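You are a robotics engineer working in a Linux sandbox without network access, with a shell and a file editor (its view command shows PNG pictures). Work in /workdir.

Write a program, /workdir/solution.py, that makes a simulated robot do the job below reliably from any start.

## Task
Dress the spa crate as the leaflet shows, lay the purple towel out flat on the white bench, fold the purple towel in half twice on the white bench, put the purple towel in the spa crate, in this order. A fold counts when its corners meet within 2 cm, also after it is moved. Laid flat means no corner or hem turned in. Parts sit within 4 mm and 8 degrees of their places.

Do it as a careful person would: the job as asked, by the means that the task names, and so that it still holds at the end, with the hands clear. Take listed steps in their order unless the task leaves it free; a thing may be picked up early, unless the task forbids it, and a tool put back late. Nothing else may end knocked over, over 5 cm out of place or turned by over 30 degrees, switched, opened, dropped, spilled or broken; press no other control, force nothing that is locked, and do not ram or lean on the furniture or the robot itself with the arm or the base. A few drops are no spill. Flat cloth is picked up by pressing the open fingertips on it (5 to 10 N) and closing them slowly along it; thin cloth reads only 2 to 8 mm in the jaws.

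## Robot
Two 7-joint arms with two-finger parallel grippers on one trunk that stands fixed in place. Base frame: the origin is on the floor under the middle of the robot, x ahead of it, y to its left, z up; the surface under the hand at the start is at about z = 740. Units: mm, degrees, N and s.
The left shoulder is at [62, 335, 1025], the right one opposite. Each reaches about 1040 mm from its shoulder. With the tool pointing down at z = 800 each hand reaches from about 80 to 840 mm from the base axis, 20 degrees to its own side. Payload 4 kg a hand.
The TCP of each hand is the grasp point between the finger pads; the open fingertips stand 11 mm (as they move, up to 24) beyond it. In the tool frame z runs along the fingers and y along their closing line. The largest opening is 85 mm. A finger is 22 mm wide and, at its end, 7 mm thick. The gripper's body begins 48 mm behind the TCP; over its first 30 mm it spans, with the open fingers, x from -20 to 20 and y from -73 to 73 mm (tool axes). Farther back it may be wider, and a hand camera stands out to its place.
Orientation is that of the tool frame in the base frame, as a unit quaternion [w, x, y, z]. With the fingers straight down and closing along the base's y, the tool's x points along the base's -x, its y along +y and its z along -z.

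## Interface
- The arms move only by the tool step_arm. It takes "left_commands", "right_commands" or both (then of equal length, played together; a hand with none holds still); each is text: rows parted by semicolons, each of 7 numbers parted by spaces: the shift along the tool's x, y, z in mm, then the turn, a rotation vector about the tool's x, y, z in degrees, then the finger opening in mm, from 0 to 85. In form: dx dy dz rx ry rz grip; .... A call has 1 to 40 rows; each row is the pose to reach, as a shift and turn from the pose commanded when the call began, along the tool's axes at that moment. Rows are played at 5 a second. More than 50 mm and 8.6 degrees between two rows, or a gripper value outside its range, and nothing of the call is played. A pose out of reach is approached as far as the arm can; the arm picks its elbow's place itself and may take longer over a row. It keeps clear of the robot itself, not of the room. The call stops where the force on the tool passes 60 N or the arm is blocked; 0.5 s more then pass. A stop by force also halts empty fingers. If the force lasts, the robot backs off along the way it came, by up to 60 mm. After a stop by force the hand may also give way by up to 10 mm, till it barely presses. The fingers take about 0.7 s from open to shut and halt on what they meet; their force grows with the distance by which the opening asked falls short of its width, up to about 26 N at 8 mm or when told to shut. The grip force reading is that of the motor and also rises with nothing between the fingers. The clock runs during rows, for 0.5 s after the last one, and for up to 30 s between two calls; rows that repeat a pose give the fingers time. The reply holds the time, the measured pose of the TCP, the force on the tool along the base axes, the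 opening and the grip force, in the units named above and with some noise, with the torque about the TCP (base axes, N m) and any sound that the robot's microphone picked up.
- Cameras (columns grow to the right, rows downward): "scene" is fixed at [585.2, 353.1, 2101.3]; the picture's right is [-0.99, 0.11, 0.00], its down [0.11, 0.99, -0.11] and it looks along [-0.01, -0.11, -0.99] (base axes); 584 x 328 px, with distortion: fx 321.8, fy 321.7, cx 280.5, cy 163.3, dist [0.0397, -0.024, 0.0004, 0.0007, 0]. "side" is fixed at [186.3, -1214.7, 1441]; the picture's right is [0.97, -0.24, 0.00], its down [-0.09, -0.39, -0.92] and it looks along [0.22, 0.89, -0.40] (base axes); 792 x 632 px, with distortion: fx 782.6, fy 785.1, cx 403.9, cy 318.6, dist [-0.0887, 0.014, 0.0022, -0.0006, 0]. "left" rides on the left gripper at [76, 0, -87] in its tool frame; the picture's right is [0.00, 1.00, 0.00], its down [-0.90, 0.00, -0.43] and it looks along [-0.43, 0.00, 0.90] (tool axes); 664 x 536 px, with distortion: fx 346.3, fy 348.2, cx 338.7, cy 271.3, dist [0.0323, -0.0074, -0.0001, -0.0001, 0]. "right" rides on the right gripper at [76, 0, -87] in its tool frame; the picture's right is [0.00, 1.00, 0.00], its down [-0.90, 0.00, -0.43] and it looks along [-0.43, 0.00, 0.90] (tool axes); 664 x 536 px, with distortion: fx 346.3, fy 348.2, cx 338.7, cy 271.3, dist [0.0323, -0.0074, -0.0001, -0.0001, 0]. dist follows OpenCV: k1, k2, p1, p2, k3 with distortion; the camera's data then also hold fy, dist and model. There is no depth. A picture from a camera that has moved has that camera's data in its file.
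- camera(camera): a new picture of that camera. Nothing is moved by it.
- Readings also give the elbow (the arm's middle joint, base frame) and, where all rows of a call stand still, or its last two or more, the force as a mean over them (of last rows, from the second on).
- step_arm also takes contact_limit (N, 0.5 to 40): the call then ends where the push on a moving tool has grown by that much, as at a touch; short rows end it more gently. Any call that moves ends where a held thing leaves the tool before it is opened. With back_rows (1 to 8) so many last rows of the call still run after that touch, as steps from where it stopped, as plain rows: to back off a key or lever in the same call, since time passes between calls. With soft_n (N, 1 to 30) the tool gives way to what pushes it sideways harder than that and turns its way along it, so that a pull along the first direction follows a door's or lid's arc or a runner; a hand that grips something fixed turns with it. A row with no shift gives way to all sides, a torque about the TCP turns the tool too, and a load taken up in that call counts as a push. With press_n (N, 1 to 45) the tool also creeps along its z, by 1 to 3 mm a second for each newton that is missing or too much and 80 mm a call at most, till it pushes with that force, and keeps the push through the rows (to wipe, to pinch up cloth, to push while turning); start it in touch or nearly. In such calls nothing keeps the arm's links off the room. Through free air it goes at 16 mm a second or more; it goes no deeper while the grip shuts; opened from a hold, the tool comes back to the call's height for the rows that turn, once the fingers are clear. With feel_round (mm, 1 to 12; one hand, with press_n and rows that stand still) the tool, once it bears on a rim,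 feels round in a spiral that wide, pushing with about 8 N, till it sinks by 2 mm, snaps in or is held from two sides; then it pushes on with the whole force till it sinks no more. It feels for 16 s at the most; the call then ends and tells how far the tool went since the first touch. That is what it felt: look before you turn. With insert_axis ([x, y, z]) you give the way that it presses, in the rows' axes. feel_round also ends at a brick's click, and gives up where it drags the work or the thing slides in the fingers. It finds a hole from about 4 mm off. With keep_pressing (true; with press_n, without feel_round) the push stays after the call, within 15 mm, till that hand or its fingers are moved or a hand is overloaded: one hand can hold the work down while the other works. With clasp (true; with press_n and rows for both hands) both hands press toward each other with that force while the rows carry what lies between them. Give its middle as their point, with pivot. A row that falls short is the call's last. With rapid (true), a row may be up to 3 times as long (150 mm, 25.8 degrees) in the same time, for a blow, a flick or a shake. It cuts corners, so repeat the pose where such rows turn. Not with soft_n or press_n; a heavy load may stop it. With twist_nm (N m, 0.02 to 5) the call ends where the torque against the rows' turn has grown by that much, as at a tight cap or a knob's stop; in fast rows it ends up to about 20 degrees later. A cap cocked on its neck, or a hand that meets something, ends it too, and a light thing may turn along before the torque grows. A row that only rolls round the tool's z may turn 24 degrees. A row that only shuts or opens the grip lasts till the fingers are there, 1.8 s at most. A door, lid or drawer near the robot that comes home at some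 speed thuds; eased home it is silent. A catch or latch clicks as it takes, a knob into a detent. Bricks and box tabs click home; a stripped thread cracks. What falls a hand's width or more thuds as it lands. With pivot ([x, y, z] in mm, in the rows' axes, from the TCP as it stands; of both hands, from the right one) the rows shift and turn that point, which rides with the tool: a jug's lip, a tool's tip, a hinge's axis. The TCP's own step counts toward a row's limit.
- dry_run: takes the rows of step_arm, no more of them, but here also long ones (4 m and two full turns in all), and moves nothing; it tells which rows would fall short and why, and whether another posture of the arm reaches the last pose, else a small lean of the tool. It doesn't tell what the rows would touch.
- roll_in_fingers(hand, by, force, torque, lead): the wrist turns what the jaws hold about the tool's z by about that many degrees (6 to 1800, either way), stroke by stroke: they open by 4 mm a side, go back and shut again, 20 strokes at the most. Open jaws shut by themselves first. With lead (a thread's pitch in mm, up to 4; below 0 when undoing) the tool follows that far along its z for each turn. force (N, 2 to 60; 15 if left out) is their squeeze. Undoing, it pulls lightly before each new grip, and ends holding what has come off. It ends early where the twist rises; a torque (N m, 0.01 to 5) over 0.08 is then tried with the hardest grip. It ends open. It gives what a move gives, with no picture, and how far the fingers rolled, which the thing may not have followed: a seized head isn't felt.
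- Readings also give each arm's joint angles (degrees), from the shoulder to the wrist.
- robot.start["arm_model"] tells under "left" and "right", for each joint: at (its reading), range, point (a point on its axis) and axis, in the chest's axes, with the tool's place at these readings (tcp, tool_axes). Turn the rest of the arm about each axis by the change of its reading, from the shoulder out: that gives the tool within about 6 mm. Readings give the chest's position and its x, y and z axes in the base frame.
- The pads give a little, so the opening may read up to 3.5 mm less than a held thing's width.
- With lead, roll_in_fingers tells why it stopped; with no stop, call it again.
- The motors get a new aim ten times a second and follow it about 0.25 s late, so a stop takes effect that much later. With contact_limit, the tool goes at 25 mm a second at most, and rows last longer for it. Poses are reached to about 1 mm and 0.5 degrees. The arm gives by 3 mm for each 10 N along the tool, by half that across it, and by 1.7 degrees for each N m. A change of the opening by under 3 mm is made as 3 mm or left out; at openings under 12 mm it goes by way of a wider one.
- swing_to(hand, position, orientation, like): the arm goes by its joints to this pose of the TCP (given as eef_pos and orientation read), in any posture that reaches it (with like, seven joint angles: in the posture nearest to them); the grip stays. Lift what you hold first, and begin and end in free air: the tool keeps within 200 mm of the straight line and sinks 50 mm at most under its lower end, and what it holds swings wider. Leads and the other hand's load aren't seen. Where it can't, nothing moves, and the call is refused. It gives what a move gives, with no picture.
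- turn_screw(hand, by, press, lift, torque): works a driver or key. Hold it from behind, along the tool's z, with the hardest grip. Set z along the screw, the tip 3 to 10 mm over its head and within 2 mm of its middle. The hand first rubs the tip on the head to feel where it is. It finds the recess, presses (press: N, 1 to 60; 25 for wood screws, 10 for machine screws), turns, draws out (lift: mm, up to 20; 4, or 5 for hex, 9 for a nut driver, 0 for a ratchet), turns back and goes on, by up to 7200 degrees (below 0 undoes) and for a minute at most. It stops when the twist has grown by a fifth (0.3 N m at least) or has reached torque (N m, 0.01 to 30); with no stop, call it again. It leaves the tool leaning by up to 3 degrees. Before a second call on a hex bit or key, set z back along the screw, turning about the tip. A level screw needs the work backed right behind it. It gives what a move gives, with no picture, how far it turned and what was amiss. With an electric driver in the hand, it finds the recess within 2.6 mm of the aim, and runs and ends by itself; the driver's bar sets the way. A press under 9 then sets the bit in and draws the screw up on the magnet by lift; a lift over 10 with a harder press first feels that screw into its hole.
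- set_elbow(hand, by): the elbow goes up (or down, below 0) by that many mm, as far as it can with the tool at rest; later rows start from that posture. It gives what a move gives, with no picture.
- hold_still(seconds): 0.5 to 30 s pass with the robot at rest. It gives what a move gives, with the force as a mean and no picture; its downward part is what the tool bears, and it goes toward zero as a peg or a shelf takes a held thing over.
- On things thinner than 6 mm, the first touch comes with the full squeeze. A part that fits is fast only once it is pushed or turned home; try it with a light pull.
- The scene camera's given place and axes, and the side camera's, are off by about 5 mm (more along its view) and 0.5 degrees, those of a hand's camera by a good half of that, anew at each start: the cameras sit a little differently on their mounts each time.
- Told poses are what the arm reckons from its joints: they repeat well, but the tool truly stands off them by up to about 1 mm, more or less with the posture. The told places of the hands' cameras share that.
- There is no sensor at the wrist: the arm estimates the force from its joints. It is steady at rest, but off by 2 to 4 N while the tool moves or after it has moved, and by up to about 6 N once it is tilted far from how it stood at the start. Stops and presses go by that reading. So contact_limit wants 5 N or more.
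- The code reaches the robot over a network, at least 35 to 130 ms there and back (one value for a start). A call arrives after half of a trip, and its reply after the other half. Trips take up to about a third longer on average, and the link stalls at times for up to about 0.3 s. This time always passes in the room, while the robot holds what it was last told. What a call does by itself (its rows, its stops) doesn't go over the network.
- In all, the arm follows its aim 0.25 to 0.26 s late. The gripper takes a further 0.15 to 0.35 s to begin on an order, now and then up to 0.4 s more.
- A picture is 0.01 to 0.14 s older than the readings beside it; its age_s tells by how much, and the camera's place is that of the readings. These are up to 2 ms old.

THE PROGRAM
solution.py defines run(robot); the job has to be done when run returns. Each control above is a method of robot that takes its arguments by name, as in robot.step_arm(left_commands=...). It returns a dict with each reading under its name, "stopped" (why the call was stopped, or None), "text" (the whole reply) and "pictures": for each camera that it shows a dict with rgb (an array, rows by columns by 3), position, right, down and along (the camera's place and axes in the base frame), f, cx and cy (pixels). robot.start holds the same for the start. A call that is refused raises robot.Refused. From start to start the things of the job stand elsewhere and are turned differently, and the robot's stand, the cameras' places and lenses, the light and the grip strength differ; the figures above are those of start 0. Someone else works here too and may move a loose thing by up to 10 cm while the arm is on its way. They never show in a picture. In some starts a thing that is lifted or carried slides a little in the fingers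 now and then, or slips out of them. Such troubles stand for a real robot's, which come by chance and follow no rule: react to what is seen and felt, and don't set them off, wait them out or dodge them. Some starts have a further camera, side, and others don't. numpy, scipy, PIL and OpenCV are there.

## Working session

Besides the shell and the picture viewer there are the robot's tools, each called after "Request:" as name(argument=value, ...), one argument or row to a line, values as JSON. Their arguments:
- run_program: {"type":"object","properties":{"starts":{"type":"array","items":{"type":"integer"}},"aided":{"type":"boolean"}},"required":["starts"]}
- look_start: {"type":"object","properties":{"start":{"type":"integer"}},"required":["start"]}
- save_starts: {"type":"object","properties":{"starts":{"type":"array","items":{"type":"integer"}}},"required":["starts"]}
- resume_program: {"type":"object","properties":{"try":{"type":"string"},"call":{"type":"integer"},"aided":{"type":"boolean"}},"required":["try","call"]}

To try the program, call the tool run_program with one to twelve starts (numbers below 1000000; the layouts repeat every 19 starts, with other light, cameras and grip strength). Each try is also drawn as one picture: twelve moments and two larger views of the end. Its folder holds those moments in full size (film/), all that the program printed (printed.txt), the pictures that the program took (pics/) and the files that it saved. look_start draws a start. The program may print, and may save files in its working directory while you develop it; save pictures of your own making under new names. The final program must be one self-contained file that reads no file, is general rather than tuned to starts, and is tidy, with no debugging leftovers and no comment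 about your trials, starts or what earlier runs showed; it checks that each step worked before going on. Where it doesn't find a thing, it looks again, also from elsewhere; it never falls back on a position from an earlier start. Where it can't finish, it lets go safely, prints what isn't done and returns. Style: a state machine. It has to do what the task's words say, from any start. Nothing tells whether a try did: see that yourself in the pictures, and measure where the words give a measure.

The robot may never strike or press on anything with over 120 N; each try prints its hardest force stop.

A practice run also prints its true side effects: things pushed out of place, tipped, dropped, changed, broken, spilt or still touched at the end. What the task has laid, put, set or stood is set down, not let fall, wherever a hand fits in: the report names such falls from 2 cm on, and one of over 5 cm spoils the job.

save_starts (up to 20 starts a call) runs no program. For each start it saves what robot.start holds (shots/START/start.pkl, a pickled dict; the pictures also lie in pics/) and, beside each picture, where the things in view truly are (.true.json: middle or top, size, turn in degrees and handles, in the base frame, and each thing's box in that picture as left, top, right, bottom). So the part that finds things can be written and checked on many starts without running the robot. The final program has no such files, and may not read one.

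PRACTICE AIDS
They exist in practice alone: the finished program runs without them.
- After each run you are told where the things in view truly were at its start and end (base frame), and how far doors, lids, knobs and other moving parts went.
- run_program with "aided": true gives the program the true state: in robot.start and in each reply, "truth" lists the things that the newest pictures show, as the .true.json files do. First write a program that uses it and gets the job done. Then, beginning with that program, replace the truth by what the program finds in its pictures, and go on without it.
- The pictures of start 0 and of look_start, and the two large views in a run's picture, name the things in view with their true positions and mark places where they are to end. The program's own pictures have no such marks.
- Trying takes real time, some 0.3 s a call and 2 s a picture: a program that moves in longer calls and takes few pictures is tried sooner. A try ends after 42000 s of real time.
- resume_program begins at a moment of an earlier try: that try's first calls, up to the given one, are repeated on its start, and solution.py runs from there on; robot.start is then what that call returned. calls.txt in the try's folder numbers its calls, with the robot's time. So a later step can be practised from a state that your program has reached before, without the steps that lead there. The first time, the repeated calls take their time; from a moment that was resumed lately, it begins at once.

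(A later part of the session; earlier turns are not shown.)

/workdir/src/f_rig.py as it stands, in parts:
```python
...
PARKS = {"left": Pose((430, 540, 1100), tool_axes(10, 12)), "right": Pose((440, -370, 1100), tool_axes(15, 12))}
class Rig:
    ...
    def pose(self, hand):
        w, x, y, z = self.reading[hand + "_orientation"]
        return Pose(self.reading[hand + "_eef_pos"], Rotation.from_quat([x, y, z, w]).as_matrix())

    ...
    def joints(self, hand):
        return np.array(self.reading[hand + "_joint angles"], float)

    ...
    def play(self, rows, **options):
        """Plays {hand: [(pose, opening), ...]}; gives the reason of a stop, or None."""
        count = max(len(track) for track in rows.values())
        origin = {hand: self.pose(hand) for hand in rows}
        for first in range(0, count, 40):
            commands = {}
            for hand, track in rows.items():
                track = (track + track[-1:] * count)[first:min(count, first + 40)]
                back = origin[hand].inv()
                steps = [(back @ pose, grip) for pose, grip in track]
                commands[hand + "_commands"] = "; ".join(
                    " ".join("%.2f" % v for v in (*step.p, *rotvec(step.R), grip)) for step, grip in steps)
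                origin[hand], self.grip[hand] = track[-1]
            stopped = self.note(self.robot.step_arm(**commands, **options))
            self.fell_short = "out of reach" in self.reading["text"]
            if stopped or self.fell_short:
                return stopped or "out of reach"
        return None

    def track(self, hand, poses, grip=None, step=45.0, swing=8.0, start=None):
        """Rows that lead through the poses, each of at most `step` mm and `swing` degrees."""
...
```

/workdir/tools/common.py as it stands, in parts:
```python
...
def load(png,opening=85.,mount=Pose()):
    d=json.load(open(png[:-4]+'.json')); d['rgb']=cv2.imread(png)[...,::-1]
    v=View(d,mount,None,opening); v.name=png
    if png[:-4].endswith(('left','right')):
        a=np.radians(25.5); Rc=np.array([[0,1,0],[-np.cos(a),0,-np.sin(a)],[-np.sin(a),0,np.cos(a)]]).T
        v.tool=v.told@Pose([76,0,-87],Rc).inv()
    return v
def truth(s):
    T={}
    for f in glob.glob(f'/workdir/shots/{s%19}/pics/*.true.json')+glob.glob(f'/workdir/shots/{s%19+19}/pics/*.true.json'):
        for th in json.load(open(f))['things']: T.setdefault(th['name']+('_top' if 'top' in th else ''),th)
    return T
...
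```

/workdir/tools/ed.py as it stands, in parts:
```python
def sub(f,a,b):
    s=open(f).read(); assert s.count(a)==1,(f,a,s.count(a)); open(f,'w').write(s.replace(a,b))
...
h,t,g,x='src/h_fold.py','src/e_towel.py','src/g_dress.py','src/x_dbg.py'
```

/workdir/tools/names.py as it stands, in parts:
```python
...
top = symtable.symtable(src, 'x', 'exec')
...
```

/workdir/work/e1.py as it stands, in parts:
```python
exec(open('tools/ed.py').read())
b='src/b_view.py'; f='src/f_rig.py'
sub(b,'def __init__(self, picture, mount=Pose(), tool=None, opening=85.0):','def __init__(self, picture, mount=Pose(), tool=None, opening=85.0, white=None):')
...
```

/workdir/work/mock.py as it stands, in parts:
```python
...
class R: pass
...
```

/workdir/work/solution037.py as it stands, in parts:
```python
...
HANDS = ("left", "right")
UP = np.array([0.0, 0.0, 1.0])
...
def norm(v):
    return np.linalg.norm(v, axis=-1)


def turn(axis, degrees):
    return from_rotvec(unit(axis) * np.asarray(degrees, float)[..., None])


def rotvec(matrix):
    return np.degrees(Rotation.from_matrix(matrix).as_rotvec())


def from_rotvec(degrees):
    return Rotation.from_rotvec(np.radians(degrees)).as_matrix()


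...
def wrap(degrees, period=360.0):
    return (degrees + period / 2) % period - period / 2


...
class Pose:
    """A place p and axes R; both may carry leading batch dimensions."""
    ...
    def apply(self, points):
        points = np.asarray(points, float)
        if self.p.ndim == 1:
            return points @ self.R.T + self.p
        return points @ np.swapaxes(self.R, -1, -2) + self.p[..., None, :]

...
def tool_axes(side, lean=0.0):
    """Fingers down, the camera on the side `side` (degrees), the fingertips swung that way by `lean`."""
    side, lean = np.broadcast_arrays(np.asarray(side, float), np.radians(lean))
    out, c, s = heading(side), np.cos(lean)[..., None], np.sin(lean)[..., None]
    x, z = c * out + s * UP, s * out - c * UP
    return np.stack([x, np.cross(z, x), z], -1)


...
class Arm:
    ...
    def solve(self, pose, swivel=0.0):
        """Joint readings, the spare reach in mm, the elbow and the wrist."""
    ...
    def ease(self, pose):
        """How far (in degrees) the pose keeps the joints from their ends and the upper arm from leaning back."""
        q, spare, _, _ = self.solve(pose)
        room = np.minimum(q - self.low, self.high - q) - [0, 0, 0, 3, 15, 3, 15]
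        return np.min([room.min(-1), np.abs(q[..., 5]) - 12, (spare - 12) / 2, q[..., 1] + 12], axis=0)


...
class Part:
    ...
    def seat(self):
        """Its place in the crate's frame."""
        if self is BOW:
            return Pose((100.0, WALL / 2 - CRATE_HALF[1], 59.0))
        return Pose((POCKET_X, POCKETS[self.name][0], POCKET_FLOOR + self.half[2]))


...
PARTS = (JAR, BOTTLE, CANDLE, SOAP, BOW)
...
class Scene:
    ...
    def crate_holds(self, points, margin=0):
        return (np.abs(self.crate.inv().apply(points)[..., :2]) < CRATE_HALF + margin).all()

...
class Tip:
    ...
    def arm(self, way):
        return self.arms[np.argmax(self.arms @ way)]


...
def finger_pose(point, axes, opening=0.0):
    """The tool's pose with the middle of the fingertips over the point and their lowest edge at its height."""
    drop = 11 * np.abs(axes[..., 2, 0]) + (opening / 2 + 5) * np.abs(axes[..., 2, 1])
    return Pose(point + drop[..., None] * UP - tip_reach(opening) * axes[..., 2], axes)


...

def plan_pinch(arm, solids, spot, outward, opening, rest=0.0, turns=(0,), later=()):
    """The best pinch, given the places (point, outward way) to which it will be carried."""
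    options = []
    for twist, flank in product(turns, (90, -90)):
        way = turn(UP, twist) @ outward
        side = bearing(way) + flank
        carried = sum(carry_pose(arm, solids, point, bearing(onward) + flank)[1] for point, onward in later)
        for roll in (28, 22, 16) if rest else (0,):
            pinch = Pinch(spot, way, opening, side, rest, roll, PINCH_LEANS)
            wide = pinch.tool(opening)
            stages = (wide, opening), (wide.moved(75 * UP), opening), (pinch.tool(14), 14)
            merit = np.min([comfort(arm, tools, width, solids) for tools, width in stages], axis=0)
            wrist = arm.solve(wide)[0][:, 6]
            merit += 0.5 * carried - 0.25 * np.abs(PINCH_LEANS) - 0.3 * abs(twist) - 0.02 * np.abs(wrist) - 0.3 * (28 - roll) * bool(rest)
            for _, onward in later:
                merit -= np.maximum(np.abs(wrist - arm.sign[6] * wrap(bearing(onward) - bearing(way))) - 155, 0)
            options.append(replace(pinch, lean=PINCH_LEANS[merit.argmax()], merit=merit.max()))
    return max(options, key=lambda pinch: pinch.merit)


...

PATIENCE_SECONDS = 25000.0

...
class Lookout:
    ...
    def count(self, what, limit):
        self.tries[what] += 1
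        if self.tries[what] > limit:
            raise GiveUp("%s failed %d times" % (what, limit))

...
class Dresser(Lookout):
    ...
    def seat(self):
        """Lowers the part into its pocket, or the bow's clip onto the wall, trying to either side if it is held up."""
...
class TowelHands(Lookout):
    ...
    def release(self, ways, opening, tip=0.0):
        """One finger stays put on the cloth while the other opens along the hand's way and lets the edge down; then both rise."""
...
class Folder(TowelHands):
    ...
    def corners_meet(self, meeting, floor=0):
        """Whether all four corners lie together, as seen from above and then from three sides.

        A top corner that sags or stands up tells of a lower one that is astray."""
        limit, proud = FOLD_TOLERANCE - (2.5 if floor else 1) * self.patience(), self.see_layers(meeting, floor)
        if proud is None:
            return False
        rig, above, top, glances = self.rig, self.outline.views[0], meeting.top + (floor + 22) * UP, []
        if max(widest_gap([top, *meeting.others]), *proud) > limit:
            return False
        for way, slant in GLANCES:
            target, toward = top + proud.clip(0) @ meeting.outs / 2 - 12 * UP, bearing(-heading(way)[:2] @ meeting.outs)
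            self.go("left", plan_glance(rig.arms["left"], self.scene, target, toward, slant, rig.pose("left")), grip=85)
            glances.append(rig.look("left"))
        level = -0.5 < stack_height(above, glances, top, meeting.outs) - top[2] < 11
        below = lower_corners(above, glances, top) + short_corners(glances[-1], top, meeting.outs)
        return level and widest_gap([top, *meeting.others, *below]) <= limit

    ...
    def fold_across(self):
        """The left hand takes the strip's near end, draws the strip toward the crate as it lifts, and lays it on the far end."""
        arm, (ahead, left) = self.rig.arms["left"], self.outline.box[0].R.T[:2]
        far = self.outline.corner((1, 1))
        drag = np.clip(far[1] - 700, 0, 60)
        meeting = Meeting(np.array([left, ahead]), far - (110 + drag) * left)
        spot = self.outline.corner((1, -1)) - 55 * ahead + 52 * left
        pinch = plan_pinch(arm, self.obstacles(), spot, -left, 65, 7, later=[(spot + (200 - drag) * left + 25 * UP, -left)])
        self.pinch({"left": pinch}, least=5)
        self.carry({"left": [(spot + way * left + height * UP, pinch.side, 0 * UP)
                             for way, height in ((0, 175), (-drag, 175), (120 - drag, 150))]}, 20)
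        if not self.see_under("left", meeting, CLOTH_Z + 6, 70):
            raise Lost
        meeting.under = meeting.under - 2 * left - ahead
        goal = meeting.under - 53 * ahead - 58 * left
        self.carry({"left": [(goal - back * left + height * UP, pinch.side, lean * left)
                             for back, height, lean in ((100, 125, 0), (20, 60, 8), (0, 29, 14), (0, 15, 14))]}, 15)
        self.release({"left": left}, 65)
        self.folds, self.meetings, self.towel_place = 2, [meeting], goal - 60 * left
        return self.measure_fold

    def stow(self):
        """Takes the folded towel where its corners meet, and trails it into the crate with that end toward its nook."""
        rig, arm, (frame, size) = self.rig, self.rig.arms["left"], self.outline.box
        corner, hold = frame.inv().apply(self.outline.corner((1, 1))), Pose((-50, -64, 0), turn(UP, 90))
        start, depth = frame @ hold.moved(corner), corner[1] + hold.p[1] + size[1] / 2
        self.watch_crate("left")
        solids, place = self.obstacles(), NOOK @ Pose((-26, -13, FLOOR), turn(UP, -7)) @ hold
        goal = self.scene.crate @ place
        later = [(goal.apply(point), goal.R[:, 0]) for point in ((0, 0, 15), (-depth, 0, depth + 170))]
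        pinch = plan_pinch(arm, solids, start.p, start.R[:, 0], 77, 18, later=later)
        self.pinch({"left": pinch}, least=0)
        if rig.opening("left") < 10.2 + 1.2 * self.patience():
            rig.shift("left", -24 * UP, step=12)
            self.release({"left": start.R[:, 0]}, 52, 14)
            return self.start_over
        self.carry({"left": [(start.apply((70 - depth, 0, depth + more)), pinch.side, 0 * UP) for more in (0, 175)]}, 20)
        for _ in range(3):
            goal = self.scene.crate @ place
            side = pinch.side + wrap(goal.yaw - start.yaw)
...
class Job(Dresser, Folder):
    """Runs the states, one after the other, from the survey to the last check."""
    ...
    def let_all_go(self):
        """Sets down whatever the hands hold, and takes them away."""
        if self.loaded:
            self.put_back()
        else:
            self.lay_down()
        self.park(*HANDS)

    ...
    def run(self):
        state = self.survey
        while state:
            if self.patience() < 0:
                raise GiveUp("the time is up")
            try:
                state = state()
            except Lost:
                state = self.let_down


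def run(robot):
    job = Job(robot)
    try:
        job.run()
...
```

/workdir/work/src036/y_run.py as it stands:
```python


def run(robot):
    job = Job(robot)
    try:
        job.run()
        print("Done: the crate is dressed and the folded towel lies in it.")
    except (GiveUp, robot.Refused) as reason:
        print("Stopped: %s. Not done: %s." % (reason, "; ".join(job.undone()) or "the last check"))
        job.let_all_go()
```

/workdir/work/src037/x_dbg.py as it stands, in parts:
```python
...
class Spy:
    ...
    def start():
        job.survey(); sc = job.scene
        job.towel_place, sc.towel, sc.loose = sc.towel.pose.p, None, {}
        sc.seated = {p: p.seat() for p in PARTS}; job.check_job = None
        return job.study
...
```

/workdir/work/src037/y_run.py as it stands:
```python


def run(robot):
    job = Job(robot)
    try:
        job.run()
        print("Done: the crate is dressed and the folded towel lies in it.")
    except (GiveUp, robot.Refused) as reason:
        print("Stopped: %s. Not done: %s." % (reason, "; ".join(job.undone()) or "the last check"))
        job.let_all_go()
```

View /workdir/work/v512.png

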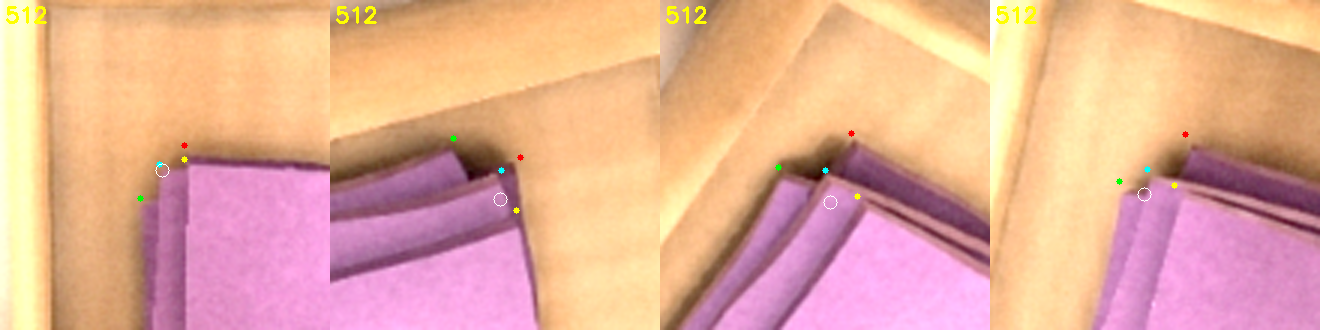

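```bash
cd /workdir && python3 - <<'EOF'
exec(open('tools/ed.py').read())
sub('src/f_rig.py','''        """Plays {hand: [(pose, opening), ...]}; gives the reason of a stop, or None."""
''','''        """Plays {hand: [(pose, opening), ...]} from wherever the hands are; gives the reason of a stop, or None."""
        rows = {hand: self.track(hand, [pose], grip, 48, 8.4) + rest for hand, ((pose, grip), *rest) in rows.items()}
''')
sub(t,"rest=0.0, turns=(0,), later=()):","rest=0.0, turns=(0,), later=(), flanks=(90, -90)):")
sub(t,"product(turns, (90, -90)):","product(turns, flanks):")
sub(h,'''        later = [(goal.apply(point), goal.R[:, 0]) for point in ((0, 0, 15), (-depth, 0, depth + 170))]
        pinch = plan_pinch(arm, solids, start.p, start.R[:, 0], 77, 18, later=later)
''','''        wrist = arm.solve(finger_pose(goal.apply((-depth, 0, depth)), tool_axes(goal.yaw - 90)))[0][6]
        pinch = plan_pinch(arm, solids, start.p, start.R[:, 0], 77, 18, flanks=[-90 if abs(wrist) < 135 else 90])
''')
sub(h,'''        """Takes the folded towel where its corners meet, and trails it into the crate with that end toward its nook."""
''','''        """Takes the folded towel where its corners meet, and trails it into the crate with that end toward its nook.

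        A hand that leans aside lays it askew, so it grips from the flank that leaves the wrist free over the crate."""
''')
sub(h,"- top[2] < 11\n","- top[2] < (7 if floor else 11)\n")
sub(h,"goal = meeting.under - 53 * ahead - 58 * left","goal = meeting.under - 53 * ahead - 56 * left")
sub(h,'''                state = self.let_down
''','''                state = self.let_down
            except self.rig.robot.Refused:
                self.count("moving as planned", 5)
                self.let_all_go()
                state = state if state == self.survey else self.choose_part
''')
sub(g,"PATIENCE_SECONDS = 25000.0","PATIENCE_SECONDS = 14000.0")
EOF
./build.sh src/y_run.py; python tools/names.py | grep -v "unused local"; timeout 300 python work/mock.py 2>&1 | tail -5
cat > work/mock2.py <<'EOF'
# runs the real stow() on a kinematic stand-in for every layout: wrist travel, lean and row sizes
exec(open('/workdir/tools/common.py').read())
class Fake:
    Refused=RuntimeError
    def __init__(s,n): s.start=pickle.load(open('/workdir/shots/%d/start.pkl'%n,'rb')); s.trace=[]; s.halt=False
    def step_arm(s,**k):
        rig=s.rig; out={'stopped':None,'text':''}
        for hand in HANDS:
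            if hand+'_commands' not in k: continue
            rows=np.array([r.split() for r in k[hand+'_commands'].split(';')],float); assert len(rows)<=40
            o=last=rig.pose(hand); j7=rig.joints(hand)[6]
            for r in rows[:1] if s.halt else rows:
                p=o@Pose(r[:3],from_rotvec(r[3:6]))
                if norm(p.p-last.p)>50 or norm(rotvec(last.R.T@p.R))>8.6: raise s.Refused('row')
                q=rig.arms[hand].solve(p)[0]; j7+=wrap(q[6]-j7); q[6]=j7; last=p; s.trace.append((p,j7,r[6]))
            x,y,z,w=Rotation.from_matrix(last.R).as_quat()
            out.update({hand+'_eef_pos':last.p,hand+'_orientation':[w,x,y,z],hand+'_opening':max(r[6],14),hand+'_joint angles':q})
        s.halt=False; return out
for n,yaw in [(n,None) for n in range(19)]+[(0,125),(13,135),(7,140),(9,-150),(2,-135)]:
    r=Fake(n); job=Job(r); rig=r.rig=job.rig; c=truth(n)['spa crate']; sc=job.scene; yaw=c['yaw'] if yaw is None else yaw
    sc.crate=Pose((*c['centre'][:2],740),turn(UP,yaw)); sc.seated={p:p.seat() for p in PARTS}
    x,y,z,w=Rotation.from_matrix(PARKS['left'].R).as_quat(); rig.reading.update({'left_eef_pos':PARKS['left'].p,'left_orientation':[w,x,y,z],'left_joint angles':rig.arms['left'].solve(PARKS['left'])[0]})
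    rig.raise_elbows=lambda *a:None; rig.look=lambda c:None; job.watch_crate=lambda *a:None; job.crate_has_moved=lambda v:False
    class P:
        box=(Pose((505,540,740),turn(UP,-3)),np.array([147.,218]))
        def corner(s,w): return s.box[0].apply((73,109,0))
        def mismatch(s,*a): return 0
    job.outline=P(); name=job.stow().__name__
    held=[t for t in r.trace if t[2]==0 and sc.crate_holds(t[0].p) and t[0].p[2]<960]; g=sc.crate@Pose(R=turn(UP,83))
    aside=[np.degrees(np.arcsin(g.R[:,1]@t[0].R[:,2])) for t in held]; J=[t[1] for t in r.trace]
    print(n,int(yaw),name,'j7 %d..%d'%(min(J),max(J)),'aside %d..%d'%(min(aside),max(aside)),'ease %d'%min(rig.arms['left'].ease(t[0]) for t in r.trace),end=' || ')
rig.reading['left_opening']=3; rig.grip['left']=0; r.halt=True; k=len(r.trace); job.release({'left':np.array([1.,0,0])},50,12); print('\nhalted release went on for',len(r.trace)-k,'rows')
EOF
python3 work/mock2.py
```

```text
start_over ['the second fold']
study
park ('left',)
swing left
study
0 110 square_up j7 -144..50 aside -5..0 ease 15 || 1 95 square_up j7 -118..50 aside 0..0 ease 15 || 2 -108 square_up j7 23..86 aside 0..0 ease 21 || 3 90 square_up j7 -107..50 aside 0..0 ease 16 || 4 -89 square_up j7 23..67 aside 0..0 ease 24 || 5 -170 square_up j7 -143..16 aside 0..0 ease 16 || 6 86 square_up j7 -108..50 aside 0..2 ease 17 || 7 174 square_up j7 -143..16 aside 0..0 ease 16 || 8 -168 square_up j7 -143..16 aside 0..0 ease 16 || 9 -162 square_up j7 -143..16 aside 0..0 ease 16 || 10 102 square_up j7 -126..50 aside 0..0 ease 18 || 11 -180 square_up j7 -143..16 aside 0..0 ease 16 || 12 59 square_up j7 -76..50 aside 0..5 ease 17 || 13 150 square_up j7 -143..24 aside 0..0 ease 16 || 14 -113 square_up j7 23..93 aside 0..0 ease 24 || 15 170 square_up j7 -143..16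 aside 0..0 ease 16 || 16 161 square_up j7 -143..16 aside 0..0 ease 16 || 17 89 square_up j7 -110..50 aside 0..0 ease 19 || 18 0 square_up j7 -21..50 aside -7..0 ease 16 || 0 125 square_up j7 -142..50 aside 0..0 ease 16 || 13 135 square_up j7 -143..33 aside -5..0 ease 16 || 7 140 square_up j7 -143..34 aside 0..0 ease 16 || 9 -150 square_up j7 -143..16 aside 0..0 ease 16 || 2 -135 square_up j7 23..118 aside 0..0 ease 19 || 
halted release went on for 9 rows
```

```bash
cd /workdir && cp solution.py work/solution038.py && cp -r src work/src038 && diff work/solution037.py solution.py | cut -c1-170
```

```text
1285c1285
< def plan_pinch(arm, solids, spot, outward, opening, rest=0.0, turns=(0,), later=()):
---
> def plan_pinch(arm, solids, spot, outward, opening, rest=0.0, turns=(0,), later=(), flanks=(90, -90)):
1288c1288
<     for twist, flank in product(turns, (90, -90)):
---
>     for twist, flank in product(turns, flanks):
1408c1408,1409
<         """Plays {hand: [(pose, opening), ...]}; gives the reason of a stop, or None."""
---
>         """Plays {hand: [(pose, opening), ...]} from wherever the hands are; gives the reason of a stop, or None."""
>         rows = {hand: self.track(hand, [pose], grip, 48, 8.4) + rest for hand, ((pose, grip), *rest) in rows.items()}
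1524c1525
< PATIENCE_SECONDS = 25000.0
---
> PATIENCE_SECONDS = 14000.0
2222c2223
<         level = -0.5 < stack_height(above, glances, top, meeting.outs) - top[2] < 11
---
>         level = -0.5 < stack_height(above, glances, top, meeting.outs) - top[2] < (7 if floor else 11)
2286c2287
<         goal = meeting.under - 53 * ahead - 58 * left
---
>         goal = meeting.under - 53 * ahead - 56 * left
2294c2295,2297
<         """Takes the folded towel where its corners meet, and trails it into the crate with that end toward its nook."""
---
>         """Takes the folded towel where its corners meet, and trails it into the crate with that end toward its nook.
> 
>         A hand that leans aside lays it askew, so it grips from the flank that leaves the wrist free over the crate."""
2301,2302c2304,2305
<         later = [(goal.apply(point), goal.R[:, 0]) for point in ((0, 0, 15), (-depth, 0, depth + 170))]
<         pinch = plan_pinch(arm, solids, start.p, start.R[:, 0], 77, 18, later=later)
---
>         wrist = arm.solve(finger_pose(goal.apply((-depth, 0, depth)), tool_axes(goal.yaw - 90)))[0][6]
>         pinch = plan_pinch(arm, solids, start.p, start.R[:, 0], 77, 18, flanks=[-90 if abs(wrist) < 135 else 90])
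2411a2415,2418
>             except self.rig.robot.Refused:
>                 self.count("moving as planned", 5)
>                 self.let_all_go()
>                 state = state if state == self.survey else self.choose_part
```

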